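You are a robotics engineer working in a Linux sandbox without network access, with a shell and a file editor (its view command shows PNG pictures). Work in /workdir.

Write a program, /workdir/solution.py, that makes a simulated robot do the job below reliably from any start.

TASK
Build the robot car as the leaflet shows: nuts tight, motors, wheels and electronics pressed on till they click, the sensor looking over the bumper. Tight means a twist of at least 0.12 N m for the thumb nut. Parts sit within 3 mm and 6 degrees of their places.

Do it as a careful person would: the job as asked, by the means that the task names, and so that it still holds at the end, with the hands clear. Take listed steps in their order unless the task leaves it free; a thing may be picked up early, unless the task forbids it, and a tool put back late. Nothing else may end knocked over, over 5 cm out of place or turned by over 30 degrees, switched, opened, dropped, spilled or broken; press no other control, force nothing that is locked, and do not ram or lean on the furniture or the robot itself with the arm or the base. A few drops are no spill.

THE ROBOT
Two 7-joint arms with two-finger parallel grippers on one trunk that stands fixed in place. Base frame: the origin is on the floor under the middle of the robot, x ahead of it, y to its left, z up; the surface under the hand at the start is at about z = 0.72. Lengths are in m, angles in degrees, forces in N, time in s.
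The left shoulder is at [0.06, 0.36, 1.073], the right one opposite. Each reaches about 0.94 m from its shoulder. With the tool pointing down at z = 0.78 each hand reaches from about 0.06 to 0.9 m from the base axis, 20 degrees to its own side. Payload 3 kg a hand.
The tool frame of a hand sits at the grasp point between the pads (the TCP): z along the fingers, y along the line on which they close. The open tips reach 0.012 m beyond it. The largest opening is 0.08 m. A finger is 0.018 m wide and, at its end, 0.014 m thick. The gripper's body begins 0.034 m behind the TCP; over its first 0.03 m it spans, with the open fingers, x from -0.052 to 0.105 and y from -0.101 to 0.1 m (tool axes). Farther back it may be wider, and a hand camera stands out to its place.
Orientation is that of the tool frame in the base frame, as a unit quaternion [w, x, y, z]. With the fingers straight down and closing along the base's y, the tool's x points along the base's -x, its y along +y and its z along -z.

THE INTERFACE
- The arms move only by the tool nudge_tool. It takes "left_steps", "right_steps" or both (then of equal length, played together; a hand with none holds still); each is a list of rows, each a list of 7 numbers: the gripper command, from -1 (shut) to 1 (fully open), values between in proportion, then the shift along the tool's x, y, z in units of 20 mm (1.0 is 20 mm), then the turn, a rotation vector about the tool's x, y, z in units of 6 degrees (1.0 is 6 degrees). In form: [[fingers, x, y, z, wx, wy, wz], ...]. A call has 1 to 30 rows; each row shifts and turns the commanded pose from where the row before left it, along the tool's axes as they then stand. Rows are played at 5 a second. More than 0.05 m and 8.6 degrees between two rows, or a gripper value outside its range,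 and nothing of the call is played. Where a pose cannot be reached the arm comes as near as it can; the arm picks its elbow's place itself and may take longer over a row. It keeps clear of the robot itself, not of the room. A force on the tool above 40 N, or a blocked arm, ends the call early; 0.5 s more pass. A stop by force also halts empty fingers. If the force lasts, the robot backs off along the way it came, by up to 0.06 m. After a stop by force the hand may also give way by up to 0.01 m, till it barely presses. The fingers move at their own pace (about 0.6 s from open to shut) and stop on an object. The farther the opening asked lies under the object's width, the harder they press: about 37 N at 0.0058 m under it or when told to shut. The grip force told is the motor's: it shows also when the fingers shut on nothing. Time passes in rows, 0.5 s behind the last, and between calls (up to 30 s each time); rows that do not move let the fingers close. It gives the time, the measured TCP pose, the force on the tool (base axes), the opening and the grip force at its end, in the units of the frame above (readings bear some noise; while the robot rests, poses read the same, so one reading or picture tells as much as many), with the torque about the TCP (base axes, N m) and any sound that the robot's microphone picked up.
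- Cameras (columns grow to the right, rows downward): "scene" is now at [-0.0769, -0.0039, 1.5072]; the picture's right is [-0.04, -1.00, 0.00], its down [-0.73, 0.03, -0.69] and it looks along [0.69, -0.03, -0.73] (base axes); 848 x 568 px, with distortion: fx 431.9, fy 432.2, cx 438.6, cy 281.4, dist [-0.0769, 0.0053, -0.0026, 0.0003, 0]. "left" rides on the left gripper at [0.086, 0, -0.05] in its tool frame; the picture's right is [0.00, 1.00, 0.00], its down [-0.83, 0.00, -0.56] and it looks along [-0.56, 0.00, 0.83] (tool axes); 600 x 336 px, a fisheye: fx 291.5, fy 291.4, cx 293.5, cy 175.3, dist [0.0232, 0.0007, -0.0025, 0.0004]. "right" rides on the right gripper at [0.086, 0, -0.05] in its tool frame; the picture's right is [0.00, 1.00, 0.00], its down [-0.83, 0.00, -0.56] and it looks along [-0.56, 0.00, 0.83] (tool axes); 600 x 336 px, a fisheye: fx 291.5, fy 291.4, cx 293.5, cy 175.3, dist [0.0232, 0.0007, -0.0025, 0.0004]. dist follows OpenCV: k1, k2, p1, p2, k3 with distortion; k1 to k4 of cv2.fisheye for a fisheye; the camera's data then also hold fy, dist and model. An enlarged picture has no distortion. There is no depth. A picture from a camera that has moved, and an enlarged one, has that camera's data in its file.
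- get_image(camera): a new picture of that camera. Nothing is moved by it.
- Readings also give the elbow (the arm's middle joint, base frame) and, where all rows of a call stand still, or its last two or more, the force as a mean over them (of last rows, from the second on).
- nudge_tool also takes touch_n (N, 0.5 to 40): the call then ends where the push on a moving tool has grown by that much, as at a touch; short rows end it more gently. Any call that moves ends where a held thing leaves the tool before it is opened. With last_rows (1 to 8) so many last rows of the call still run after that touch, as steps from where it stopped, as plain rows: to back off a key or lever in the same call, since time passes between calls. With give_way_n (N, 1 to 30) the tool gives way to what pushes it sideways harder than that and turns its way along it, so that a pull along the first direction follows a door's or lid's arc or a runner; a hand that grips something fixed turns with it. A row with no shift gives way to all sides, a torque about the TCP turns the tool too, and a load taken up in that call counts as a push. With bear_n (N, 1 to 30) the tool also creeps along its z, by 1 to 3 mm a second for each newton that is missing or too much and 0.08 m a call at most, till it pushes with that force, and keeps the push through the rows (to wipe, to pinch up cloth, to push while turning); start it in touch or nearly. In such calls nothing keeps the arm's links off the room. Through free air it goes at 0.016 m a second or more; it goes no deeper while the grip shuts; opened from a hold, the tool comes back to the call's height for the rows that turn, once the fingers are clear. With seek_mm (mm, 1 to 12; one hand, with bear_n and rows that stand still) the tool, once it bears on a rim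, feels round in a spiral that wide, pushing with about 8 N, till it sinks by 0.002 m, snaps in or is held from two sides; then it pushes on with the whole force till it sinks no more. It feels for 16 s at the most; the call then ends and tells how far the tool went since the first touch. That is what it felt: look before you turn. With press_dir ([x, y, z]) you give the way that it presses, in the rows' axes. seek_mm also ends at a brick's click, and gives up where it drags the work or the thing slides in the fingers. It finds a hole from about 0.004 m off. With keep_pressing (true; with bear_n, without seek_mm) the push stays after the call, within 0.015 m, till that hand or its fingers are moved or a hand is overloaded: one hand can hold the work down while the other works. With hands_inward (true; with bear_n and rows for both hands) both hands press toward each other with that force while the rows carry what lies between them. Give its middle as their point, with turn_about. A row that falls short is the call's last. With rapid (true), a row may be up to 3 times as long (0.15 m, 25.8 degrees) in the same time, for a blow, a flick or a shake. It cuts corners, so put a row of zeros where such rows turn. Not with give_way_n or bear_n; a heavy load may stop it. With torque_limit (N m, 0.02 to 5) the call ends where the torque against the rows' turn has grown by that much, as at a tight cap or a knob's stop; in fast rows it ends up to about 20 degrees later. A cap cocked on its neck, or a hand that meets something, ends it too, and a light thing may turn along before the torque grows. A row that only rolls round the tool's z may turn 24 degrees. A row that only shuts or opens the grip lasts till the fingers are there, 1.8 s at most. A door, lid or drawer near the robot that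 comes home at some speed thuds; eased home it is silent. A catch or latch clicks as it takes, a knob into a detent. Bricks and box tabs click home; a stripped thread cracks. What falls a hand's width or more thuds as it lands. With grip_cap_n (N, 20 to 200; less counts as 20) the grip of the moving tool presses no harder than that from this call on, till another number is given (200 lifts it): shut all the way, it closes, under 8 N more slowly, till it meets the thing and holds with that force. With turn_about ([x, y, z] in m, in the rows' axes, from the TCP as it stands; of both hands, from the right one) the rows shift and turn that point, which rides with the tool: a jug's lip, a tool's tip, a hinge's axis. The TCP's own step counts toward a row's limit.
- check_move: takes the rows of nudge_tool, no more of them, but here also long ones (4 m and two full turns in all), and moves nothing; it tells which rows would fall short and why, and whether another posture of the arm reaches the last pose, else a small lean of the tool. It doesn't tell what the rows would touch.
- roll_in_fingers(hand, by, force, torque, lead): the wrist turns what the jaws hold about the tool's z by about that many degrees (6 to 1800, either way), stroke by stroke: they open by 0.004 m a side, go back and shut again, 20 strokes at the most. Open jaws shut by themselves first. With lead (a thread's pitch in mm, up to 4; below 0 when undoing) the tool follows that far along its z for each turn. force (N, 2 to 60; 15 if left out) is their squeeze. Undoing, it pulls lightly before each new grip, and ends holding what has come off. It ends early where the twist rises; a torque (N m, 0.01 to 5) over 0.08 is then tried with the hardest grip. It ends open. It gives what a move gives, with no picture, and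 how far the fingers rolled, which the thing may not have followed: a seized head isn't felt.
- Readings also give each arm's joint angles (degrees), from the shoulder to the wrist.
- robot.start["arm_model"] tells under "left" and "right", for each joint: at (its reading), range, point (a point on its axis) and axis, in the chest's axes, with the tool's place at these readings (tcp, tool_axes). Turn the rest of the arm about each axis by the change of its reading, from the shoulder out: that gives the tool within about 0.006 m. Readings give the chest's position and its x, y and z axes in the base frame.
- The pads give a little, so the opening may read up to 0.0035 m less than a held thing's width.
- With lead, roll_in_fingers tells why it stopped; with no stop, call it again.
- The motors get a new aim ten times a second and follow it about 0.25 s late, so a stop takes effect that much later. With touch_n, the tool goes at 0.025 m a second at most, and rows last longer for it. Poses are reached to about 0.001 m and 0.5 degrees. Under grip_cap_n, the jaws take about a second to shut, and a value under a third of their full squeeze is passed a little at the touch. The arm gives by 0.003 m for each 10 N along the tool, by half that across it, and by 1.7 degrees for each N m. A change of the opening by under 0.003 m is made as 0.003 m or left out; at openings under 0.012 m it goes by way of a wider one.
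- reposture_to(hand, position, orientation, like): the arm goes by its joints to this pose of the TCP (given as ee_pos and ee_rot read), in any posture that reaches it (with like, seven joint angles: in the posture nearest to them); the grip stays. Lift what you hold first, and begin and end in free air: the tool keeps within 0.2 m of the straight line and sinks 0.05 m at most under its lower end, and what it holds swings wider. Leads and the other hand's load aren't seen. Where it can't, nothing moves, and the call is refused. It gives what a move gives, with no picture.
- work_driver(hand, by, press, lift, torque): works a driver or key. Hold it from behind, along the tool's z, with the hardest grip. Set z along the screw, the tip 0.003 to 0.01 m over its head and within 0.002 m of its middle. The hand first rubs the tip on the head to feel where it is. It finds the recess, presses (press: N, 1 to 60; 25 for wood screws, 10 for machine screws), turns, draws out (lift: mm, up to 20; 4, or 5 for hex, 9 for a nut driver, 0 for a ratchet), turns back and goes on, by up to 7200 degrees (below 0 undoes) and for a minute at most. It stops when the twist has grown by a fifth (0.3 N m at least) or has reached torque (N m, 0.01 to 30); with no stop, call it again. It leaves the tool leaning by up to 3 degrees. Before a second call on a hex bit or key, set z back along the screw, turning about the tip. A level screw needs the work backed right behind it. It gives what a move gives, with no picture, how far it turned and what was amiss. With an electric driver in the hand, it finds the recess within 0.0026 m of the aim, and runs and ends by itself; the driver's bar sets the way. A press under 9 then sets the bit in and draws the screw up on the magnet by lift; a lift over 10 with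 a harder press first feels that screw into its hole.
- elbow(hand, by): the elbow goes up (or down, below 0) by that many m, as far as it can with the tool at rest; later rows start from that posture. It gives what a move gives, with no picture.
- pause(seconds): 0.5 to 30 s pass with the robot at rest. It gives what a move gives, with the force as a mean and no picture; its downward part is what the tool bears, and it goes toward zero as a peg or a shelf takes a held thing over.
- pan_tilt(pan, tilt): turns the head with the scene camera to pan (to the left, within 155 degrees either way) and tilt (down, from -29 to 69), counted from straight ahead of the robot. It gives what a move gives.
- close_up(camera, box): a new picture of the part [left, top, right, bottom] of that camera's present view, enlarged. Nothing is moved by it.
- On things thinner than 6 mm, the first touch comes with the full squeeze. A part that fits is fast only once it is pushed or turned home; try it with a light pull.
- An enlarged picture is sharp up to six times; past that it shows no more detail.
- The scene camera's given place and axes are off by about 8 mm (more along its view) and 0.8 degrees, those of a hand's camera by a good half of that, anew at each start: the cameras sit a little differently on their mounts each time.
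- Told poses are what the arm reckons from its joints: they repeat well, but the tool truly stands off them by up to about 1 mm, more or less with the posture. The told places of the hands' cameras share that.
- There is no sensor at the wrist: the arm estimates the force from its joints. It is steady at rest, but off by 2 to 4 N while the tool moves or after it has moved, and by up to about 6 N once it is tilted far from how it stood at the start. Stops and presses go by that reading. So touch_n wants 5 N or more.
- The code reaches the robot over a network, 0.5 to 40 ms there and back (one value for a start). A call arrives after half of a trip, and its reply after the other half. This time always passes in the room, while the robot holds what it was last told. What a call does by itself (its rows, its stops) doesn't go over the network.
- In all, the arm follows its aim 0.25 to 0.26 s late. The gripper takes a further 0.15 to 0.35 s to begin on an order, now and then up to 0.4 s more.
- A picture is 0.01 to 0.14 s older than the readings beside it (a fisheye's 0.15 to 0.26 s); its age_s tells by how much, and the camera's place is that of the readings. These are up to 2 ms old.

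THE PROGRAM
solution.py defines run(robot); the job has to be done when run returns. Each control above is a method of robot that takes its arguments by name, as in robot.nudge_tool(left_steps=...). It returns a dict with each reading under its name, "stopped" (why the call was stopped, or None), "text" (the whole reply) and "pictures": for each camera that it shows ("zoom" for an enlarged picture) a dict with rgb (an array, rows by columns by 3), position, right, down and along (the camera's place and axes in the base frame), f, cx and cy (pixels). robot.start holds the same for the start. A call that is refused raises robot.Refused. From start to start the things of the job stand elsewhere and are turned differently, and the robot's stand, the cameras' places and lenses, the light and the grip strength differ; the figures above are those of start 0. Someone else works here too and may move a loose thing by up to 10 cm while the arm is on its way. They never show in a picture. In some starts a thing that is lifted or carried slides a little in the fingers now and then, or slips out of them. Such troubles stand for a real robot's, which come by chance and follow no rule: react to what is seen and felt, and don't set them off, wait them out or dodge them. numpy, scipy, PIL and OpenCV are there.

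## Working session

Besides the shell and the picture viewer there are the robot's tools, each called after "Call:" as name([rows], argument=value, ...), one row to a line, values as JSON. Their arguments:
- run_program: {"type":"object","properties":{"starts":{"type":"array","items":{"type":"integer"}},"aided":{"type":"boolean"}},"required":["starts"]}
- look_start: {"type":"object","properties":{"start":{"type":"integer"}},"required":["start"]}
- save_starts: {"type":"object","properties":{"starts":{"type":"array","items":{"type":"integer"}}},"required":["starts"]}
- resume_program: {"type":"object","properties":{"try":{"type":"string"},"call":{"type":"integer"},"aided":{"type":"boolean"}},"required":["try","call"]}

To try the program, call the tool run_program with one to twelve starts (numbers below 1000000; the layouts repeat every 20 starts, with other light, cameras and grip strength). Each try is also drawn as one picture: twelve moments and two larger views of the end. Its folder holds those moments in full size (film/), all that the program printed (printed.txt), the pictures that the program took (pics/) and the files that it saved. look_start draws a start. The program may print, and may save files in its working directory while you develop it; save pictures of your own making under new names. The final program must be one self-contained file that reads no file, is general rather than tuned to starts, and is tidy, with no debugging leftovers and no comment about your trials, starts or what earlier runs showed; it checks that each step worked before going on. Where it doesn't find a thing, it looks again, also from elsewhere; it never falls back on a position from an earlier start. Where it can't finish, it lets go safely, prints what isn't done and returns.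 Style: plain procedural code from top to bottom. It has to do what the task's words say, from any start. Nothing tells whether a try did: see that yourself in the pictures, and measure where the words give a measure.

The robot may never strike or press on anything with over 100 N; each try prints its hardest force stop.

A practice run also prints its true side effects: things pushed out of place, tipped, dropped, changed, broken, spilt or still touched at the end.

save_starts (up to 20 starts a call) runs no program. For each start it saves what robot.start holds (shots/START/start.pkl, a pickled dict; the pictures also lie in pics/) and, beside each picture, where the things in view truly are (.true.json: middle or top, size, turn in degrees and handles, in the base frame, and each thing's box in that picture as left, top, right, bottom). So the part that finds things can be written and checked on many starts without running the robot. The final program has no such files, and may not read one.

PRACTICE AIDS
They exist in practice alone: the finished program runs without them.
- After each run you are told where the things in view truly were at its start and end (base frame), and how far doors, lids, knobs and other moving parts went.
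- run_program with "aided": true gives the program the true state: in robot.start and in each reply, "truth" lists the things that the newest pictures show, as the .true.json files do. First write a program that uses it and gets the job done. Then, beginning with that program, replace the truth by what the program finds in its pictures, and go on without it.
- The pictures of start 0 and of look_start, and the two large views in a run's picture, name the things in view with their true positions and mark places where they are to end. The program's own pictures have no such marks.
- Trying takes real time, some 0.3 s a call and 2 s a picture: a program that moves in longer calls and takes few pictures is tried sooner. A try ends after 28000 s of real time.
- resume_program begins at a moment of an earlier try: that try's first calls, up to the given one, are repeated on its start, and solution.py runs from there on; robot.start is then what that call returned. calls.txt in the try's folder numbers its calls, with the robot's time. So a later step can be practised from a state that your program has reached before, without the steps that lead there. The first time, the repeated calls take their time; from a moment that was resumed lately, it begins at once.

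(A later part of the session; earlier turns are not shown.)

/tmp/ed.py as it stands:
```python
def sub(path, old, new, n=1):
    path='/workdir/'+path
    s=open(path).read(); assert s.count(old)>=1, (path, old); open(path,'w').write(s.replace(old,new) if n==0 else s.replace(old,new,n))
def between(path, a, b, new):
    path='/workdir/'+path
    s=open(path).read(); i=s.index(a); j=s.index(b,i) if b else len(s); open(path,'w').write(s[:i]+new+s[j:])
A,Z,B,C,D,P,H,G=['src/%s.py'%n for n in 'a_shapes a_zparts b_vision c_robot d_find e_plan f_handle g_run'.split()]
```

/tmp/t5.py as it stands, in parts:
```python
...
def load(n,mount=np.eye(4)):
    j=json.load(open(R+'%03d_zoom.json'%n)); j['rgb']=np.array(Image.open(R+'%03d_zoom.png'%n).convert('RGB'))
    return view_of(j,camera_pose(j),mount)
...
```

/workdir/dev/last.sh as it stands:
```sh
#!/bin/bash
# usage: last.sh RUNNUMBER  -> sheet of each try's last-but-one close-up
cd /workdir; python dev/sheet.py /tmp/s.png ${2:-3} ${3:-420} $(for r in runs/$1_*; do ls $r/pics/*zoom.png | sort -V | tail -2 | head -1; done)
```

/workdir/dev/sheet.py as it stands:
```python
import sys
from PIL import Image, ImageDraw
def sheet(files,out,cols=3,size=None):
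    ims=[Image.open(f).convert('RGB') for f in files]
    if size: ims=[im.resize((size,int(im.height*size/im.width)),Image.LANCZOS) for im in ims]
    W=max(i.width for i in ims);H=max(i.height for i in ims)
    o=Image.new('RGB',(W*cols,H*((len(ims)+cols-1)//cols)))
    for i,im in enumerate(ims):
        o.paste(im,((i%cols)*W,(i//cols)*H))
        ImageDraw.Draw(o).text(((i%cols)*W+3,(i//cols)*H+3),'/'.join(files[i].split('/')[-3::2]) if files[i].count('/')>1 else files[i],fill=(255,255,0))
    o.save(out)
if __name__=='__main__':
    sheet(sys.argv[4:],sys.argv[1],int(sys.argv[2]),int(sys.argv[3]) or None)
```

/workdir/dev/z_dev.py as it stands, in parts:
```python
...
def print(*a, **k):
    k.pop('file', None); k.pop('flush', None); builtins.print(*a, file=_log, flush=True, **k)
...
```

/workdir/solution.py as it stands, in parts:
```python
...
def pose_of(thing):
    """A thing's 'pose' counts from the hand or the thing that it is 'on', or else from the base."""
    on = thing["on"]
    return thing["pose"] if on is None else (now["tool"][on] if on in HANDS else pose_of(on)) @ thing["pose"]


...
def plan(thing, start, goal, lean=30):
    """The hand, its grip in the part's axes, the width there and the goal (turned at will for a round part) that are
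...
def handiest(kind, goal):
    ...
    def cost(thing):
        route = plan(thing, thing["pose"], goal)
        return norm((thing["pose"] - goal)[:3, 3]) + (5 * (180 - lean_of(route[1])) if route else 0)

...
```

```bash
cd /workdir; diff /tmp/b /tmp/b2 | grep '^>' | cut -c1-300
```

```text
> (531, -60) red:r90 blu:r90/5 whe:l-90 whe:r-90 bum:l-90 bat:l-90 spa:l-75 spa:l-75 spa:l-90 spa:l-75 dec:r-0 nut:r120 nut:r60 nut:r90 nut:r75 ser:l-0 boa:r-0 shi:r-0 sen:l180 62s
> (531, 40) red:l-90/5 blu:l-90 whe:l-90 whe:r-90 bum:l-90 bat:l-90 spa:l-75 spa:l-60 spa:l-75 spa:l-60 dec:r-0 nut:l-60 nut:l-120 nut:l-75 nut:r90 ser:l-0 boa:r-0 shi:r-0 sen:l180 50s
> (581, -160) red:r90 blu:r90/5 whe:l-90 whe:r-90 bum:r90 bat:r90 spa:r75 spa:r75 spa:r90 spa:r90 dec:r-0 nut:r120 nut:r60 nut:r90 nut:r60 ser:r-0 boa:r-0 shi:r-0 sen:r-0 50s
> (581, -10) red:l-90/5 blu:r90/5 whe:l-90 whe:r-90 bum:l-90 bat:l-90 spa:l-75 spa:l-60 spa:l-75 spa:l-75 dec:r-0 nut:l-60 nut:r60 nut:l-90 nut:r75 ser:l-0 boa:r-0 shi:r-0 sen:l180 56s
> (631, -110) red:l-90/5 blu:r90/5 whe:l-90 whe:r-90 bum:l-90 bat:l-90 spa:r75 spa:r75 spa:r90 spa:r90 dec:r-0 nut:r120 nut:r60 nut:r90 nut:r60 ser:l-0 boa:r-0 shi:r-0 sen:r-0 49s
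> (631, -60) red:l-90/5 blu:r90/5 whe:l-90 whe:r-90 bum:l-90 bat:l-90 spa:r90 spa:r90 spa:l-75 spa:l-75 dec:r-0 nut:r120 nut:r60 nut:r90 nut:r75 ser:l-0 boa:r-0 shi:r-0 sen:l180 58s
> (631, -10) red:l-90/5 blu:r90/5 whe:l-90 whe:r-90 bum:l-90 bat:l-90 spa:l-75 spa:l-60 spa:l-75 spa:l-60 dec:r-0 nut:l-60 nut:r60 nut:l-75 nut:r75 ser:l-0 boa:r-0 shi:r-0 sen:l180 52s
> (681, -160) red:r90/-10 blu:r90/5 whe:l-90 whe:r-90 bum:r90 bat:r90 spa:r75 spa:r75 spa:r75 spa:r75 dec:r-0 nut:r30 nut:r60 nut:r90 nut:r60 ser:r-0 boa:r-0 shi:r-0 sen:r-0 52s
> (681, -60) red:l-90/5 blu:r90/5 whe:l-90 whe:r-90 bum:l-90 bat:l-90 spa:r75 spa:r90 spa:l-75 spa:l-60 dec:r-0 nut:r120 nut:r60 nut:r90 nut:r75 ser:l-0 boa:r-0 shi:r-0 sen:l180 61s
> (681, -10) red:l-90/5 blu:r90/5 whe:l-90 whe:r-90 bum:l-90 bat:l-90 spa:l-60 spa:r90 spa:l-60 spa:l-60 dec:r-0 nut:l-60 nut:r60 nut:l-75 nut:r75 ser:l-0 boa:r-0 shi:r-0 sen:l180 58s
> (681, 40) red:l-90/5 blu:r90/5 whe:l-90 whe:r-90 bum:l-90 bat:l-90 spa:l-60 spa:l-60 spa:l-60 spa:l-60 dec:r-0 nut:l-60 nut:l-120 nut:l-75 nut:r75 ser:l-0 boa:r-0 shi:l-0 sen:l180 53s
> (731, -110) red:RELAY(l lean0>0 tool15>15 fall0 at[ 30 160]) r90/10 blu:r90/5 whe:l-90/-10 whe:r-90 bum:r90 bat:l-90 spa:r75 spa:r75 spa:r75 spa:l-75 dec:r-0 nut:r30 nut:r60 nut:r90 nut:r60 ser:l-0 boa:r-0 shi:r-0 sen:r-0 66s
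```

```bash
cd /workdir; python - <<'EOF'
exec(open('/tmp/ed.py').read())
sub(P, '''        route = plan(thing, thing["pose"], goal)
        return norm((thing["pose"] - goal)[:3, 3]) + (5''', '''        route = plan(thing, pose_of(thing), goal)
        return norm((pose_of(thing) - goal)[:3, 3]) + (5''')
EOF
cat src/[a-y]_*.py > solution.py; python -c "exec(open('solution.py').read())"; awk 'length>120' solution.py | wc -l; cp solution.py /tmp/final_v7.py; rm -rf /tmp/src_v7; cp -r src /tmp/src_v7; diff /tmp/final_v6.py solution.py; python -m pyflakes solution.py 2>&1 | head
```

```text
0
324,325c324,326
< # seat it stays under a light push. clicks: it is pressed from there till it clicks. holder: what it waits in or on.
< MOTOR = dict(colour="yellow", share=0.25, period=360, stands=0, lead=5.6, rests=1.5, clicks=True,
---
> # seat it stays under a light push. clicks: it is pressed from there till it clicks. pocket: it goes into one, not onto
> # pins. holder: what it waits in or on.
> MOTOR = dict(colour="yellow", share=0.25, period=360, stands=0, lead=5.6, rests=1.5, clicks=True, pocket=True,
332c333
<     "battery": dict(colour="blue", share=0.3, period=180, stands=0, lead=5.5, rests=0,
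---
>     "battery": dict(colour="blue", share=0.3, period=180, stands=0, lead=5.5, rests=0, pocket=True,
341c342
<     "servo": dict(colour="blue", share=0.4, period=360, stands=0, lead=6.6, rests=1.5, clicks=True,
---
>     "servo": dict(colour="blue", share=0.4, period=360, stands=0, lead=6.6, rests=1.5, clicks=True, pocket=True,
1306a1308,1316
> def handiest(kind, goal):
>     """The loose part of that kind that is nearest to the goal and needs the least tilt of the hand."""
>     def cost(thing):
>         route = plan(thing, pose_of(thing), goal)
>         return norm((pose_of(thing) - goal)[:3, 3]) + (5 * (180 - lean_of(route[1])) if route else 0)
> 
>     return min(loose(kind), key=cost)
> 
> 
1549,1550c1559,1560
<     """Leads the part into its place with a light push, and feels round if it stops on the rim. True if it went in.
<     A wheel is not felt in, since that could lift the car."""
---
>     """Leads the part into its place with a light push. True if it went in. On a pocket's rim it feels round; on the tip
>     of a pin or a stud it does not, since that drags the car."""
1552,1557c1562,1573
<     move(hand, frame(way * (part["lead"] + 5)) @ now["tool"][hand], pace=2, touch_n=8)
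<     for options in [{}] + [dict(seek_mm=4)] * (thing["kind"] != "wheel"):
<         press(hand, way, 8 if options else 5, **options)
<         miss = (seat - pose_of(thing))[:3, 3]
<         deep = miss @ way < part["rests"] + min((part["lead"] - part["rests"]) / 2, 2.5)
<         if "snap" in now["heard"] or (deep and norm(np.cross(miss, way)) < 4):
---
> 
>     def left():
>         return (seat - pose_of(thing))[:3, 3] @ way
> 
>     for again in (False, True):
>         if again and part.get("pocket"):
>             press(hand, way, 8, seek_mm=4)
>         elif not again or left() < part["lead"] - 4:
>             move(hand, frame(way * (left() + 2)) @ now["tool"][hand], pace=2, touch_n=8)
>             press(hand, way, 5)
>         deep = left() < part["rests"] + min((part["lead"] - part["rests"]) / 2, 2.5)
>         if "snap" in now["heard"] or (deep and norm(np.cross((seat - pose_of(thing))[:3, 3], way)) < 4):
1741c1757
<             thing = min(loose(kind), key=lambda thing: norm((pose_of(thing) - pose_of(host) @ seat)[:3, 3]))
---
>             thing = handiest(kind, pose_of(host) @ seat)
python3.13: No module named pyflakes
```

Call:
run_program(starts=[1049,1052,1055,1040,1053,1056])

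```text
start 1049: the program ran to its end; ended at 2032 s after 870 calls; force stops 0; side effects: none; picture: runs/046_start1049/film.png
truly, at the start (base frame, m): battery pack middle [0.722, 0.145, 0.749], turned -90.0 degrees; bumper bar middle [0.577, 0.115, 0.747], turned -90.0 degrees; upper deck middle [0.645, -0.378, 0.749], turned -90.0 degrees; deck spacer middle [0.722, 0.065, 0.753], turned -90.0 degrees; deck spacer middle [0.692, 0.02, 0.753], turned -90.0 degrees; deck spacer middle [0.662, 0.065, 0.753], turned -90.0 degrees; deck spacer middle [0.632, 0.02, 0.753], turned -90.0 degrees; red banded motor middle [0.812, 0.075, 0.751], turned -90.0 degrees; car wheel middle [0.811, 0.158, 0.773], turned 180.0 degrees; blue banded motor middle [0.812, -0.295, 0.751], turned -90.0 degrees; car wheel middle [0.811, -0.378, 0.773], turned 0.0 degrees; thumb nut middle [0.585, -0.032, 0.745], turned -90.0 degrees; thumb nut middle [0.585, -0.084, 0.745], turned -90.0 degrees; thumb nut middle [0.585, -0.136, 0.745], turned -90.0 degrees; thumb nut middle [0.585, -0.188, 0.745], turned -90.0 degrees; control board middle [0.702, -0.28, 0.752], turned -90.0 degrees
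truly, at the end (base frame, m): battery pack middle [0.701, -0.11, 0.777], turned -90.0 degrees; bumper bar middle [0.644, -0.11, 0.775], turned -90.0 degrees; upper deck middle [0.738, -0.109, 0.803], turned -90.0 degrees; deck spacer middle [0.665, -0.129, 0.781], turned -30.0 degrees; deck spacer middle [0.81, -0.091, 0.781], turned -167.0 degrees; deck spacer middle [0.666, -0.091, 0.781], turned -151.0 degrees; deck spacer middle [0.81, -0.129, 0.781], turned -106.0 degrees; red banded motor middle [0.779, -0.072, 0.779], turned -90.0 degrees; car wheel middle [0.76, -0.045, 0.779], turned 179.0 degrees; blue banded motor middle [0.779, -0.148, 0.779], turned -90.0 degrees; car wheel middle [0.76, -0.174, 0.779], turned 0.0 degrees; thumb nut middle [0.666, -0.091, 0.803], turned 154.0 degrees; thumb nut middle [0.81, -0.091, 0.803], turned -150.0 degrees; thumb nut middle [0.81, -0.129, 0.803], turned 179.0 degrees; thumb nut middle [0.666, -0.129, 0.803], turned -177.0 degrees; control board middle [0.764, -0.109, 0.812], turned -90.0 degrees
spacer: the spacer did not go home

start 1052: the program ran to its end; ended at 1873 s after 812 calls; force stops 0; side effects: none; picture: runs/046_start1052/film.png
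truly, at the start (base frame, m): battery pack middle [0.722, 0.145, 0.749], turned -90.0 degrees; bumper bar middle [0.577, 0.115, 0.747], turned -90.0 degrees; upper deck middle [0.645, -0.378, 0.749], turned -90.0 degrees; deck spacer middle [0.722, 0.065, 0.753], turned -90.0 degrees; deck spacer middle [0.692, 0.02, 0.753], turned -90.0 degrees; deck spacer middle [0.662, 0.065, 0.753], turned -90.0 degrees; deck spacer middle [0.632, 0.02, 0.753], turned -90.0 degrees; red banded motor middle [0.812, 0.075, 0.751], turned -90.0 degrees; car wheel middle [0.811, 0.158, 0.773], turned 180.0 degrees; blue banded motor middle [0.812, -0.295, 0.751], turned -90.0 degrees; car wheel middle [0.811, -0.378, 0.773], turned 0.0 degrees; thumb nut middle [0.585, -0.032, 0.745], turned -90.0 degrees; thumb nut middle [0.585, -0.084, 0.745], turned -90.0 degrees; thumb nut middle [0.585, -0.136, 0.745], turned -90.0 degrees; thumb nut middle [0.585, -0.188, 0.745], turned -90.0 degrees; control board middle [0.702, -0.28, 0.752], turned -90.0 degrees
truly, at the end (base frame, m): battery pack middle [0.7, -0.11, 0.777], turned -90.0 degrees; bumper bar middle [0.643, -0.11, 0.775], turned -90.0 degrees; upper deck middle [0.737, -0.111, 0.803], turned -91.0 degrees; deck spacer middle [0.665, -0.129, 0.781], turned -29.0 degrees; deck spacer middle [0.809, -0.092, 0.781], turned -76.0 degrees; deck spacer middle [0.665, -0.091, 0.781], turned -152.0 degrees; deck spacer middle [0.809, -0.13, 0.781], turned -106.0 degrees; red banded motor middle [0.779, -0.072, 0.779], turned -90.0 degrees; car wheel middle [0.759, -0.046, 0.779], turned 179.0 degrees; blue banded motor middle [0.779, -0.148, 0.779], turned -90.0 degrees; car wheel middle [0.759, -0.175, 0.779], turned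 1.0 degrees; thumb nut middle [0.665, -0.091, 0.803], turned 152.0 degrees; thumb nut middle [0.809, -0.092, 0.803], turned -151.0 degrees; thumb nut middle [0.809, -0.13, 0.803], turned 170.0 degrees; thumb nut middle [0.665, -0.129, 0.803], turned 170.0 degrees; control board middle [0.763, -0.111, 0.812], turned -91.0 degrees

start 1055: the program ran to its end; ended at 1849 s after 798 calls; force stops 0; side effects: none; picture: runs/046_start1055/film.png
truly, at the start (base frame, m): battery pack middle [0.722, 0.145, 0.749], turned -90.0 degrees; bumper bar middle [0.577, 0.115, 0.747], turned -90.0 degrees; upper deck middle [0.645, -0.378, 0.749], turned -90.0 degrees; deck spacer middle [0.722, 0.065, 0.753], turned -90.0 degrees; deck spacer middle [0.692, 0.02, 0.753], turned -90.0 degrees; deck spacer middle [0.662, 0.065, 0.753], turned -90.0 degrees; deck spacer middle [0.632, 0.02, 0.753], turned -90.0 degrees; red banded motor middle [0.812, 0.075, 0.751], turned -90.0 degrees; car wheel middle [0.811, 0.158, 0.773], turned -180.0 degrees; blue banded motor middle [0.812, -0.295, 0.751], turned -90.0 degrees; car wheel middle [0.811, -0.378, 0.773], turned 0.0 degrees; thumb nut middle [0.585, -0.032, 0.745], turned -90.0 degrees; thumb nut middle [0.585, -0.084, 0.745], turned -90.0 degrees; thumb nut middle [0.585, -0.136, 0.745], turned -90.0 degrees; thumb nut middle [0.585, -0.188, 0.745], turned -90.0 degrees; control board middle [0.702, -0.28, 0.752], turned -90.0 degrees
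truly, at the end (base frame, m): battery pack middle [0.7, -0.11, 0.777], turned -90.0 degrees; bumper bar middle [0.644, -0.11, 0.775], turned -89.0 degrees; upper deck middle [0.738, -0.109, 0.803], turned -90.0 degrees; deck spacer middle [0.666, -0.129, 0.781], turned -29.0 degrees; deck spacer middle [0.81, -0.09, 0.781], turned -74.0 degrees; deck spacer middle [0.666, -0.091, 0.781], turned -151.0 degrees; deck spacer middle [0.81, -0.129, 0.781], turned -106.0 degrees; red banded motor middle [0.779, -0.071, 0.779], turned -89.0 degrees; car wheel middle [0.76, -0.045, 0.779], turned -180.0 degrees; blue banded motor middle [0.78, -0.147, 0.779], turned -90.0 degrees; car wheel middle [0.76, -0.174, 0.779], turned 1.0 degrees; thumb nut middle [0.666, -0.091, 0.803], turned 157.0 degrees; thumb nut middle [0.81, -0.09, 0.803], turned -145.0 degrees; thumb nut middle [0.81, -0.128, 0.803], turned -178.0 degrees; thumb nut middle [0.666, -0.129, 0.803], turned -176.0 degrees; control board middle [0.764, -0.109, 0.812], turned -90.0 degrees

start 1040: the program ran to its end; ended at 1812 s after 799 calls; force stops 0; side effects: none; picture: runs/046_start1040/film.png
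truly, at the start (base frame, m): battery pack middle [0.672, 0.195, 0.749], turned -90.0 degrees; bumper bar middle [0.527, 0.165, 0.747], turned -90.0 degrees; upper deck middle [0.595, -0.328, 0.749], turned -90.0 degrees; deck spacer middle [0.672, 0.115, 0.753], turned -90.0 degrees; deck spacer middle [0.642, 0.07, 0.753], turned -90.0 degrees; deck spacer middle [0.612, 0.115, 0.753], turned -90.0 degrees; deck spacer middle [0.582, 0.07, 0.753], turned -90.0 degrees; red banded motor middle [0.762, 0.125, 0.751], turned -90.0 degrees; car wheel middle [0.761, 0.208, 0.773], turned -180.0 degrees; blue banded motor middle [0.762, -0.245, 0.751], turned -90.0 degrees; car wheel middle [0.761, -0.328, 0.773], turned 0.0 degrees; thumb nut middle [0.535, 0.018, 0.745], turned -90.0 degrees; thumb nut middle [0.535, -0.034, 0.745], turned -90.0 degrees; thumb nut middle [0.535, -0.086, 0.745], turned -90.0 degrees; thumb nut middle [0.535, -0.138, 0.745], turned -90.0 degrees; control board middle [0.652, -0.23, 0.752], turned -90.0 degrees
truly, at the end (base frame, m): battery pack middle [0.651, -0.06, 0.777], turned -90.0 degrees; bumper bar middle [0.594, -0.06, 0.775], turned -90.0 degrees; upper deck middle [0.688, -0.059, 0.803], turned -90.0 degrees; deck spacer middle [0.616, -0.079, 0.781], turned -44.0 degrees; deck spacer middle [0.76, -0.04, 0.781], turned -75.0 degrees; deck spacer middle [0.615, -0.041, 0.781], turned -29.0 degrees; deck spacer middle [0.76, -0.078, 0.781], turned -120.0 degrees; red banded motor middle [0.729, -0.021, 0.779], turned -90.0 degrees; car wheel middle [0.709, 0.005, 0.779], turned 8.0 degrees; blue banded motor middle [0.73, -0.097, 0.779], turned -89.0 degrees; car wheel middle [0.711, -0.124, 0.779], turned 1.0 degrees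; thumb nut middle [0.616, -0.041, 0.803], turned 158.0 degrees; thumb nut middle [0.76, -0.04, 0.803], turned 119.0 degrees; thumb nut middle [0.76, -0.078, 0.803], turned -179.0 degrees; thumb nut middle [0.616, -0.079, 0.803], turned 165.0 degrees; control board middle [0.714, -0.059, 0.812], turned -90.0 degrees

start 1053: the program ran to its end; ended at 1963 s after 831 calls; force stops 0; side effects: none; picture: runs/046_start1053/film.png
truly, at the start (base frame, m): battery pack middle [0.672, 0.245, 0.749], turned -90.0 degrees; bumper bar middle [0.527, 0.215, 0.747], turned -90.0 degrees; upper deck middle [0.595, -0.278, 0.749], turned -90.0 degrees; deck spacer middle [0.672, 0.165, 0.753], turned -90.0 degrees; deck spacer middle [0.642, 0.12, 0.753], turned -90.0 degrees; deck spacer middle [0.612, 0.165, 0.753], turned -90.0 degrees; deck spacer middle [0.582, 0.12, 0.753], turned -90.0 degrees; red banded motor middle [0.762, 0.175, 0.751], turned -90.0 degrees; car wheel middle [0.761, 0.258, 0.773], turned -180.0 degrees; blue banded motor middle [0.762, -0.195, 0.751], turned -90.0 degrees; car wheel middle [0.761, -0.278, 0.773], turned 0.0 degrees; thumb nut middle [0.535, 0.068, 0.745], turned -90.0 degrees; thumb nut middle [0.535, 0.016, 0.745], turned -90.0 degrees; thumb nut middle [0.535, -0.036, 0.745], turned -90.0 degrees; thumb nut middle [0.535, -0.088, 0.745], turned -90.0 degrees; control board middle [0.652, -0.18, 0.752], turned -90.0 degrees
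truly, at the end (base frame, m): battery pack middle [0.649, -0.009, 0.777], turned -90.0 degrees; bumper bar middle [0.594, -0.009, 0.775], turned -90.0 degrees; upper deck middle [0.687, -0.009, 0.803], turned -90.0 degrees; deck spacer middle [0.76, -0.028, 0.781], turned -90.0 degrees; deck spacer middle [0.76, 0.01, 0.781], turned -106.0 degrees; deck spacer middle [0.616, 0.01, 0.781], turned -46.0 degrees; deck spacer middle [0.615, -0.029, 0.781], turned -42.0 degrees; red banded motor middle [0.729, 0.029, 0.779], turned -90.0 degrees; car wheel middle [0.71, 0.055, 0.779], turned 179.0 degrees; blue banded motor middle [0.73, -0.047, 0.779], turned -90.0 degrees; car wheel middle [0.71, -0.074, 0.779], turned 0.0 degrees; thumb nut middle [0.616, 0.009, 0.803], turned -46.0 degrees; thumb nut middle [0.76, 0.01, 0.803], turned -66.0 degrees; thumb nut middle [0.76, -0.028, 0.803], turned 180.0 degrees; thumb nut middle [0.616, -0.029, 0.803], turned 157.0 degrees; control board middle [0.713, -0.009, 0.812], turned -90.0 degrees
spacer: the spacer slipped out of the fingers

start 1056: the program ran to its end; ended at 1759 s after 763 calls; force stops 0; side effects: none; picture: runs/046_start1056/film.png
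truly, at the start (base frame, m): battery pack middle [0.672, 0.095, 0.749], turned -90.0 degrees; bumper bar middle [0.527, 0.065, 0.747], turned -90.0 degrees; upper deck middle [0.595, -0.428, 0.749], turned -90.0 degrees; deck spacer middle [0.672, 0.015, 0.753], turned -90.0 degrees; deck spacer middle [0.642, -0.03, 0.753], turned -90.0 degrees; deck spacer middle [0.612, 0.015, 0.753], turned -90.0 degrees; deck spacer middle [0.582, -0.03, 0.753], turned -90.0 degrees; red banded motor middle [0.762, 0.025, 0.751], turned -90.0 degrees; car wheel middle [0.761, 0.108, 0.773], turned 180.0 degrees; blue banded motor middle [0.762, -0.345, 0.751], turned -90.0 degrees; car wheel middle [0.761, -0.428, 0.773], turned 0.0 degrees; thumb nut middle [0.535, -0.082, 0.745], turned -90.0 degrees; thumb nut middle [0.535, -0.134, 0.745], turned -90.0 degrees; thumb nut middle [0.535, -0.186, 0.745], turned -90.0 degrees; thumb nut middle [0.535, -0.238, 0.745], turned -90.0 degrees; control board middle [0.652, -0.33, 0.752], turned -90.0 degrees
truly, at the end (base frame, m): battery pack middle [0.651, -0.161, 0.777], turned -90.0 degrees; bumper bar middle [0.594, -0.161, 0.775], turned -90.0 degrees; upper deck middle [0.688, -0.16, 0.803], turned -90.0 degrees; deck spacer middle [0.76, -0.178, 0.781], turned -104.0 degrees; deck spacer middle [0.76, -0.14, 0.781], turned -74.0 degrees; deck spacer middle [0.616, -0.179, 0.781], turned -150.0 degrees; deck spacer middle [0.615, -0.141, 0.781], turned -151.0 degrees; red banded motor middle [0.729, -0.121, 0.779], turned -89.0 degrees; car wheel middle [0.709, -0.095, 0.779], turned 3.0 degrees; blue banded motor middle [0.73, -0.198, 0.779], turned -89.0 degrees; car wheel middle [0.71, -0.224, 0.779], turned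 1.0 degrees; thumb nut middle [0.616, -0.142, 0.803], turned 151.0 degrees; thumb nut middle [0.76, -0.14, 0.803], turned -145.0 degrees; thumb nut middle [0.76, -0.178, 0.803], turned -177.0 degrees; thumb nut middle [0.616, -0.18, 0.803], turned -180.0 degrees; control board middle [0.714, -0.16, 0.812], turned -90.0 degrees
blue motor: the blue motor slipped out of the fingers
```

```bash
cd /workdir; dev/last.sh 046; ls runs/046_start1049; cat runs/046_start1049/printed.txt; head -c 1200 runs/046_start1049/calls.txt; wc runs/046_start1049/calls.txt; grep -n "bear_n\|touch_n" runs/046_start1049/calls.txt | cut -c1-160 | sed -n 1,5p
```

```text
calls.txt
film
film.png
pics
printed.txt
solution.py
spacer: the spacer did not go home
1 2.8 s nudge_tool
2 5.3 s nudge_tool
3 5.3 s get_image
4 5.4 s close_up
5 12.3 s nudge_tool
6 12.3 s close_up
7 15.0 s nudge_tool
8 15.0 s close_up
9 19.9 s nudge_tool
10 19.9 s close_up
11 24.2 s nudge_tool
12 24.2 s close_up
13 31.9 s nudge_tool
14 31.9 s close_up
15 35.9 s nudge_tool
16 35.9 s close_up
17 39.2 s nudge_tool
18 39.2 s close_up
19 45.3 s nudge_tool
20 48.8 s nudge_tool
21 48.9 s close_up
22 51.8 s nudge_tool
23 51.8 s close_up
24 56.8 s nudge_tool
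25 56.8 s close_up
26 61.1 s nudge_tool
27 61.1 s close_up
28 68.5 s nudge_tool
29 68.5 s close_up
30 72.5 s nudge_tool
31 72.5 s close_up
32 75.8 s nudge_tool
33 75.8 s close_up
34 80.4 s nudge_tool
35 85.6 s nudge_tool
36 87.7 s nudge_tool
37 89.6 s nudge_tool
38 93.5 s nudge_tool
39 93.5 s close_up
40 93.6 s close_up
41 93.7 s close_up
42 123.9 s nudge_tool
43 123.9 s close_up
44 126.2 s nudge_tool
45 126.2 s close_up
46 129.7 s nudge_tool
47 131.7 s nudge_tool
48 131.7 s close_up
49 139.0 s nudge_tool
50 142.8 s nudge_tool
51 142.8 s close_up
52 145.6 s nudge_tool
53 147.3 s nudge_tool
54 149.3 s nudge_tool
55 155.9 s nudge_tool
56 157.5 s reposture_to
57 161.6 s nudge_tool
58 161.6 s close_up
59 164.3 s nudge_tool
6  870  3480 19887 runs/046_start1049/calls.txt
```

View /tmp/s.png

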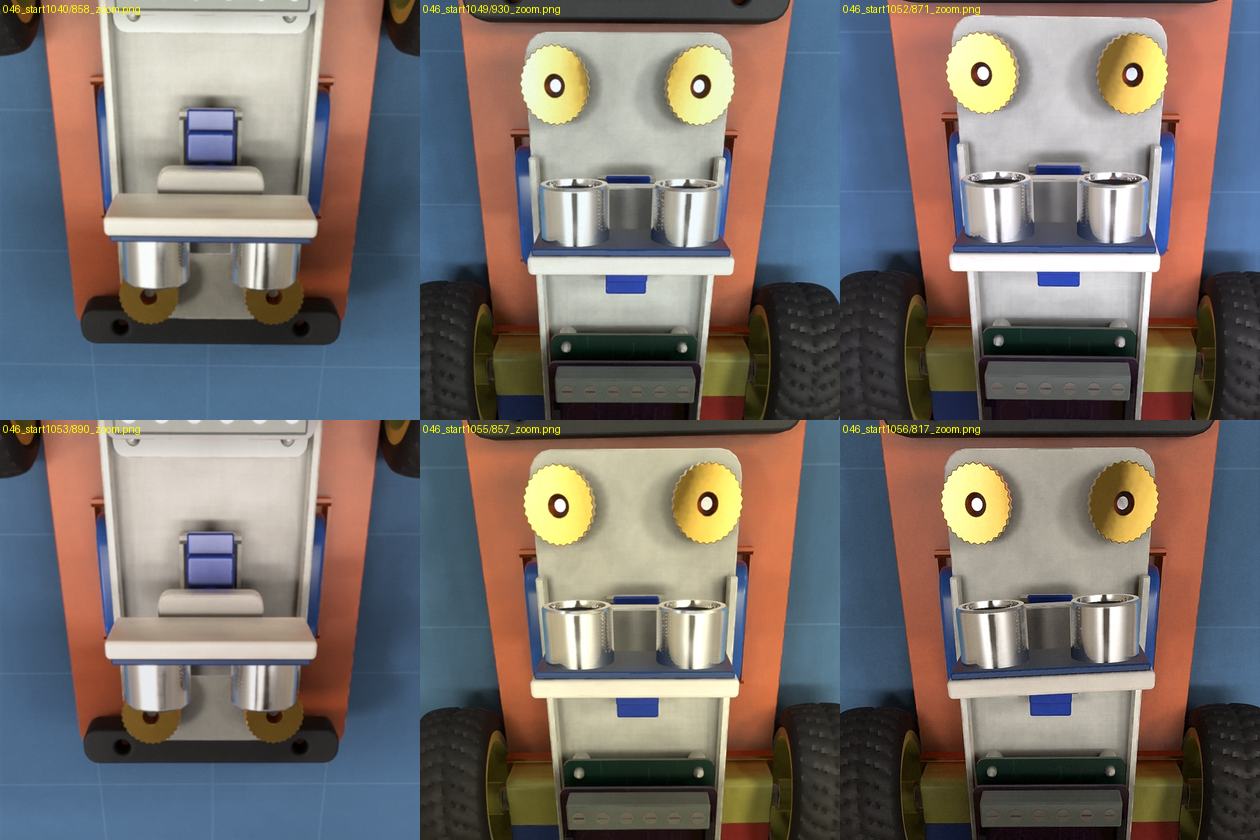

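```bash
cd /workdir; awk '{printf "%s:%s ", $1, substr($4,1,1)}' runs/046_start1049/calls.txt | cut -c1-2600; echo; ls runs/046_start1049/pics | grep png | sort -V | tr '\n' ' ' | cut -c1-2500
```

```text
1:n 2:n 3:g 4:c 5:n 6:c 7:n 8:c 9:n 10:c 11:n 12:c 13:n 14:c 15:n 16:c 17:n 18:c 19:n 20:n 21:c 22:n 23:c 24:n 25:c 26:n 27:c 28:n 29:c 30:n 31:c 32:n 33:c 34:n 35:n 36:n 37:n 38:n 39:c 40:c 41:c 42:n 43:c 44:n 45:c 46:n 47:n 48:c 49:n 50:n 51:c 52:n 53:n 54:n 55:n 56:r 57:n 58:c 59:n 60:c 61:n 62:c 63:n 64:c 65:n 66:n 67:c 68:n 69:c 70:n 71:n 72:n 73:n 74:n 75:n 76:n 77:n 78:n 79:n 80:n 81:c 82:n 83:c 84:n 85:c 86:n 87:c 88:n 89:c 90:n 91:c 92:n 93:n 94:n 95:n 96:n 97:c 98:n 99:c 100:n 101:n 102:n 103:n 104:n 105:n 106:n 107:n 108:n 109:c 110:n 111:c 112:n 113:n 114:c 115:n 116:c 117:n 118:c 119:n 120:c 121:n 122:n 123:c 124:n 125:c 126:n 127:n 128:n 129:n 130:n 131:n 132:n 133:n 134:n 135:n 136:n 137:c 138:n 139:c 140:n 141:n 142:c 143:n 144:c 145:n 146:c 147:n 148:c 149:n 150:n 151:n 152:c 153:n 154:c 155:n 156:n 157:n 158:n 159:n 160:n 161:n 162:n 163:n 164:c 165:n 166:c 167:n 168:c 169:n 170:c 171:n 172:c 173:n 174:c 175:n 176:n 177:c 178:n 179:c 180:n 181:n 182:n 183:n 184:n 185:n 186:c 187:n 188:c 189:n 190:r 191:n 192:c 193:n 194:c 195:n 196:c 197:n 198:c 199:n 200:n 201:n 202:n 203:n 204:n 205:c 206:n 207:n 208:c 209:n 210:n 211:n 212:n 213:n 214:n 215:c 216:n 217:c 218:n 219:n 220:c 221:n 222:c 223:n 224:c 225:n 226:c 227:n 228:n 229:c 230:n 231:c 232:n 233:n 234:n 235:n 236:n 237:n 238:n 239:n 240:c 241:n 242:n 243:n 244:n 245:n 246:n 247:n 248:n 249:c 250:n 251:n 252:n 253:n 254:n 255:n 256:n 257:n 258:n 259:n 260:c 261:n 262:n 263:n 264:n 265:n 266:n 267:c 268:n 269:n 270:n 271:n 272:n 273:c 274:n 275:n 276:n 277:n 278:r 279:c 280:c 281:c 282:n 283:c 284:n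 285:c 286:n 287:c 288:n 289:c 290:n 291:c 292:n 293:c 294:n 295:c 296:n 297:n 298:n 299:n 300:n 301:c 302:n 303:c 304:n 305:n 306:n 307:n 308:n 309:n 310:n 311:c 312:n 313:c 314:n 315:c 316:n 317:c 318:n 319:c 320:n 321:c 322:n 323:n 324:n 325:n 326:n 327:c 328:n 329:n 330:c 331:n 332:n 333:n 334:n 335:n 336:n 337:n 338:c 339:n 340:c 341:n 342:c 343:n 344:c 345:n 346:c 347:n 348:c 349:n 350:n 351:c 352:n 353:c 354:n 355:n 356:n 357:n 358:n 359:n 360:n 361:n 362:n 363:n 364:c 365:n 366:c 367:n 368:n 369:c 370:n 371:c 372:n 373:c 374:n 375:c 376:n 377:n 378:n 379:c 380:n 381:n 382:c 383:n 384:n 385:n 386:n 387:n 388:n 389:c 390:n 391:c 392:n 393:n 394:c 395:n 396:c 397:n 398:c 399:n 400:c 401:n 402:n 403:c 404:n 405:n 406:c 407:n 408:n 409:n 410:n 411:n 412:n 413:c 414:n 415:c 416:n 417:c 418:n 419:c 420:n 421:c 422:n 423:c 424:n 425:n 426:c 427:n 428:n 429:c 430:n 431:n 432:n 433:n 434:n 435:n 436:n 437:n 438:n 439:n 440:n 441:n 442:n 443:n 444:n 445:n 446:n 447:n 448:n 449:n 450:n 451:n 45

000_left.png 000_right.png 000_scene.png 004_scene.png 005_zoom.png 008_zoom.png 010_zoom.png 013_zoom.png 015_zoom.png 018_zoom.png 020_zoom.png 023_zoom.png 027_zoom.png 030_zoom.png 032_zoom.png 035_zoom.png 038_zoom.png 040_zoom.png 043_zoom.png 051_zoom.png 052_zoom.png 053_zoom.png 056_zoom.png 058_zoom.png 062_zoom.png 066_zoom.png 075_zoom.png 078_zoom.png 080_zoom.png 083_zoom.png 086_zoom.png 089_zoom.png 102_zoom.png 105_zoom.png 107_zoom.png 109_zoom.png 112_zoom.png 114_zoom.png 120_zoom.png 123_zoom.png 134_zoom.png 136_zoom.png 140_zoom.png 142_zoom.png 144_zoom.png 146_zoom.png 149_zoom.png 152_zoom.png 165_zoom.png 167_zoom.png 171_zoom.png 173_zoom.png 175_zoom.png 177_zoom.png 181_zoom.png 184_zoom.png 195_zoom.png 197_zoom.png 199_zoom.png 201_zoom.png 203_zoom.png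 205_zoom.png 209_zoom.png 211_zoom.png 219_zoom.png 221_zoom.png 225_zoom.png 227_zoom.png 229_zoom.png 232_zoom.png 239_zoom.png 242_zoom.png 250_zoom.png 252_zoom.png 256_zoom.png 258_zoom.png 260_zoom.png 262_zoom.png 265_zoom.png 267_zoom.png 277_zoom.png 286_zoom.png 298_zoom.png 305_zoom.png 312_zoom.png 318_zoom.png 319_zoom.png 320_zoom.png 322_zoom.png 325_zoom.png 327_zoom.png 329_zoom.png 331_zoom.png 334_zoom.png 336_zoom.png 342_zoom.png 344_zoom.png 353_zoom.png 355_zoom.png 357_zoom.png 359_zoom.png 361_zoom.png 363_zoom.png 369_zoom.png 372_zoom.png 381_zoom.png 383_zoom.png 385_zoom.png 387_zoom.png 389_zoom.png 391_zoom.png 394_zoom.png 397_zoom.png 408_zoom.png 410_zoom.png 413_zoom.png 415_zoom.png 418_zoom.png 420_zoom.png 424_zoom.png 427_zoom.png 434_zoom.png 436_zoom.png 440_zoom.png 442_zoom.png 444_zoom.png 446_zoom.png 449_zoom.png 452_zoom.png 459_zoom.png 461_zoom.png 464_zoom.png 466_zoom.png 468_zoom.png 470_zoom.png 473_zoom.png 476_zoom.png 564_zoom.png 566_zoom.png 568_zoom.png 570_zoom.png 572_zoom.png 574_zoom.png 578_zoom.png 581_zoom.png 655_zoom.png 657_zoom.png 659_zoom.png 661_zoom.png 663_zoom.png 665_zoom.png 669_zoom.png 671_zoom.png 738_zoom.png 740_zoom.png 742_zoom.png 744_zoom.png 746_zoom.png 748_zoom.png 751_zoom.png 753_zoom.png 808_zoom.png 810_zoom.png 813_zoom.png 815_zoom.png 818_zoom.png 820_zoom.png 827_zoom.png 830_zoom.png 843_zoom.png 845_zoom.png 848_zoom.png 850_zoom.png 852_zoom.png 854_zoom.png 859_zoom.png 861_zoom.png 872_zoom.png 874_zoom.png 876_zoom.png 878_zoom.png 880_zoom.png 882_zoom.png 885_zoom.png 888_zoom.png 899_zoom.png 901_zoom.png 903_zoom.png 905_zoom.png 907_zoom.png 909_zoom.png 915_zoom.png 9
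```

```bash
cd /workdir; sed -n 205,305p runs/046_start1049/calls.txt | awk '{printf "%s@%s:%s ", $1, $2, substr($4,1,1)}'; python dev/sheet.py /tmp/s.png 4 330 $(for n in 256 258 260 262 265 267 277 286 298 305 312 334 336 342 344 369; do echo runs/046_start1049/pics/${n}_zoom.png; done)
```

```text
205@435.8:c 206@443.1:n 207@445.0:n 208@445.1:c 209@447.4:n 210@449.5:n 211@451.6:n 212@453.1:n 213@455.0:n 214@457.0:n 215@457.0:c 216@459.4:n 217@459.4:c 218@470.5:n 219@474.7:n 220@474.7:c 221@478.2:n 222@478.2:c 223@483.2:n 224@483.2:c 225@485.3:n 226@485.3:c 227@488.9:n 228@490.4:n 229@490.4:c 230@497.0:n 231@497.0:c 232@499.4:n 233@500.5:n 234@501.6:n 235@502.7:n 236@503.8:n 237@505.3:n 238@507.4:n 239@509.6:n 240@509.6:c 241@511.7:n 242@512.8:n 243@513.9:n 244@515.0:n 245@516.1:n 246@517.8:n 247@519.9:n 248@522.0:n 249@522.0:c 250@524.1:n 251@525.2:n 252@526.4:n 253@527.5:n 254@528.6:n 255@530.4:n 256@532.5:n 257@533.9:n 258@536.0:n 259@538.7:n 260@538.7:c 261@540.7:n 262@541.8:n 263@542.9:n 264@544.6:n 265@546.7:n 266@548.8:n 267@548.8:c 268@550.8:n 269@552.4:n 270@554.5:n 271@556.6:n 272@562.7:n 273@562.7:c 274@565.6:n 275@566.9:n 276@568.8:n 277@572.5:n 278@573.6:r 279@573.6:c 280@574.9:c 281@575.0:c 282@583.4:n 283@583.4:c 284@587.3:n 285@587.4:c 286@591.3:n 287@591.3:c 288@611.5:n 289@611.5:c 290@614.5:n 291@614.5:c 292@619.7:n 293@619.7:c 294@622.0:n 295@622.0:c 296@625.4:n 297@626.5:n 298@627.6:n 299@628.7:n 300@630.0:n 301@630.0:c 302@636.9:n 303@636.9:c 304@639.1:n 305@640.3:n 
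```

View /tmp/s.png

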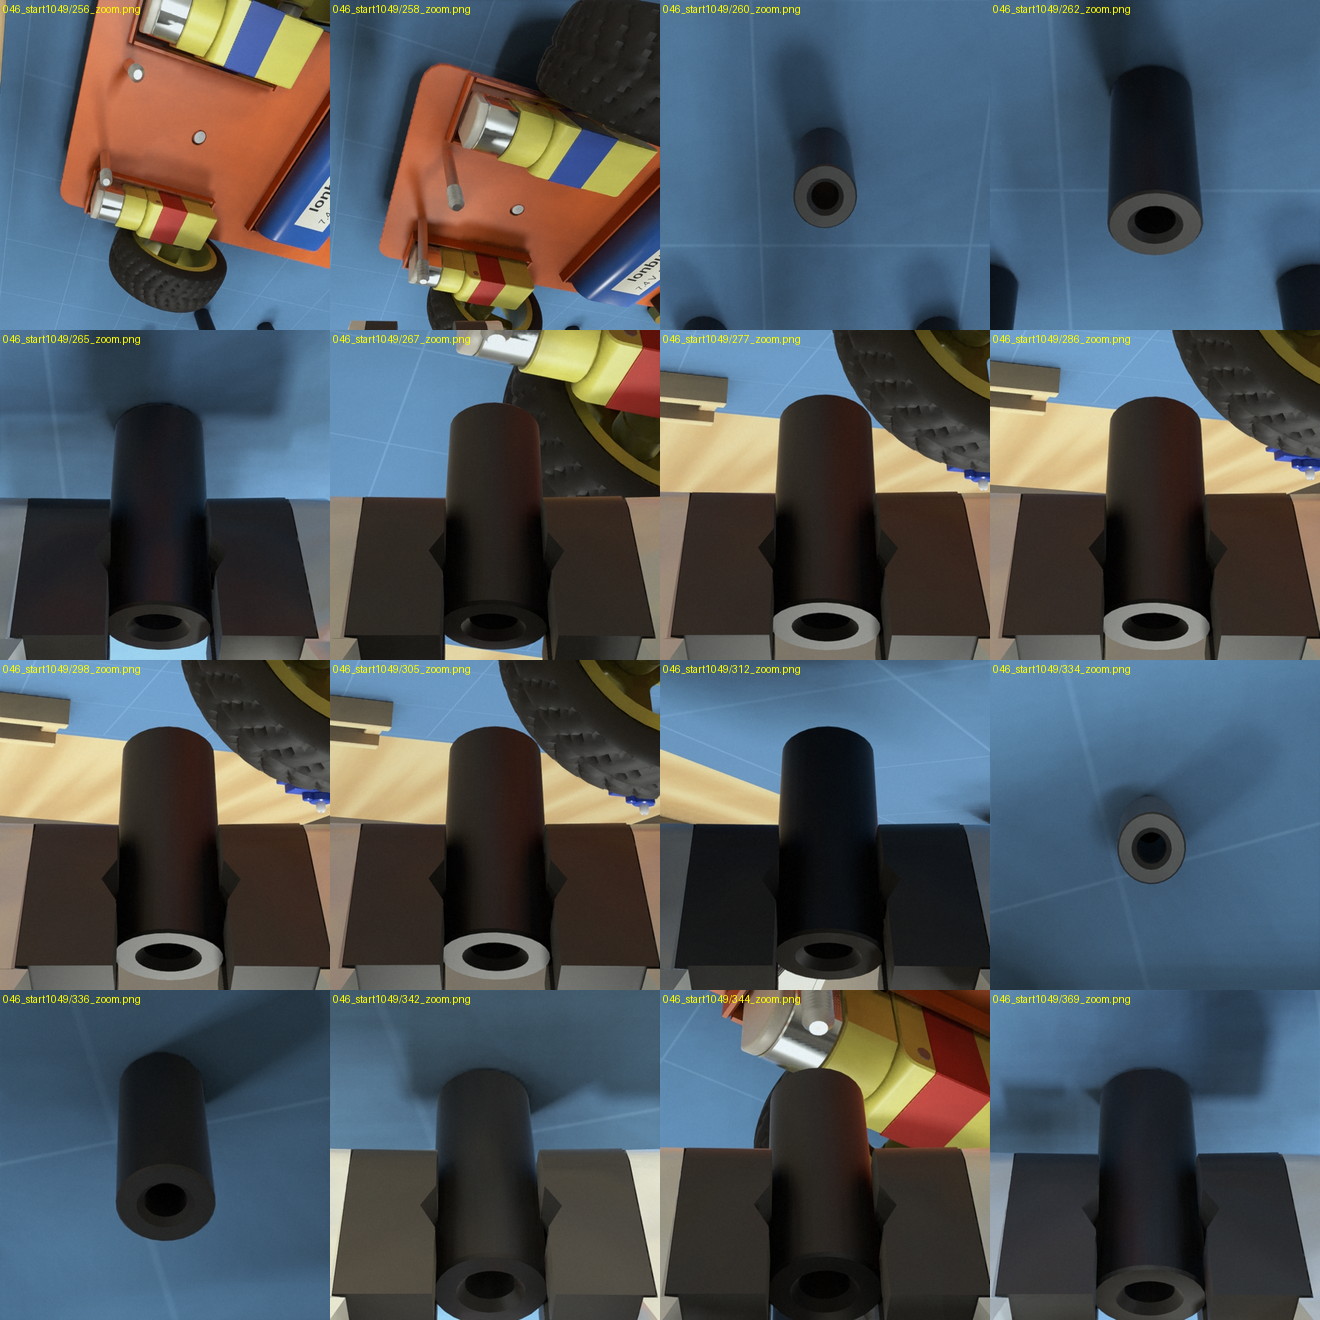

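```bash
cd /workdir; cat runs/046_start1049/pics/267_zoom.json; echo; python - <<'EOF'
import json,numpy as np
np.set_printoptions(precision=3,suppress=True)
for n in (227,229,232,239,242,250,252,256,258,265,267,277,286,298,305,312,342,344):
    d=json.load(open(f'/workdir/runs/046_start1049/pics/{n}_zoom.json'))
    print(n,np.array(d['position'])*1000,np.array(d['right']),np.array(d['along']))
EOF
```

```text
{"position": [0.8336, -0.178, 0.891], "right": [-0.9626, -0.2698, -0.0244], "down": [-0.2243, 0.7435, 0.63], "along": [-0.1518, 0.6119, -0.7762], "f": 1303.9, "cx": 248.8, "cy": -206.4, "age_s": 0.253}
227 [698.4 -24.2 881.4] [1.    0.006 0.003] [ 0.006 -0.558 -0.83 ]
229 [721.9 187.2 930. ] [ 1.    -0.004  0.004] [ 0.001 -0.564 -0.826]
232 [721.3 231.4 852.6] [ 1.    -0.004  0.004] [ 0.001 -0.564 -0.826]
239 [720.6 232.  809.4] [1.    0.005 0.002] [ 0.004 -0.571 -0.821]
242 [697.7 -22.  858.1] [1.    0.005 0.002] [ 0.005 -0.571 -0.821]
250 [637.7 -23.7 939.1] [1.    0.012 0.006] [ 0.011 -0.561 -0.828]
252 [697.8 -23.7 882.5] [1.    0.004 0.006] [ 0.007 -0.561 -0.828]
256 [ 824.8 -143.4  942.8] [-0.966 -0.26  -0.001] [-0.164  0.613 -0.773]
258 [ 833.1 -179.   882. ] [-0.965 -0.261 -0.01 ] [-0.157  0.611 -0.776]
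265 [692.9 -71.2 810.5] [-1.     0.009  0.003] [ 0.003  0.629 -0.777]
267 [ 833.6 -178.   891. ] [-0.963 -0.27  -0.024] [-0.152  0.612 -0.776]
277 [ 837.  -191.7  853.7] [-0.964 -0.264 -0.021] [-0.216  0.828 -0.517]
286 [ 839.9 -191.4  855.1] [-0.962 -0.272 -0.023] [-0.223  0.833 -0.507]
298 [ 838.9 -191.3  854.2] [-0.962 -0.274 -0.026] [-0.223  0.832 -0.508]
305 [ 837.1 -192.2  853. ] [-0.962 -0.274 -0.027] [-0.223  0.833 -0.507]
312 [ 757.9 -366.3  788.1] [-0.865  0.501 -0.026] [ 0.443  0.738 -0.509]
342 [ 894.1 -288.9  825.4] [-0.246 -0.969  0.01 ] [-0.467  0.11  -0.877]
344 [ 852.8 -161.   902.7] [-0.861 -0.509  0.01 ] [-0.259  0.421 -0.87 ]
```

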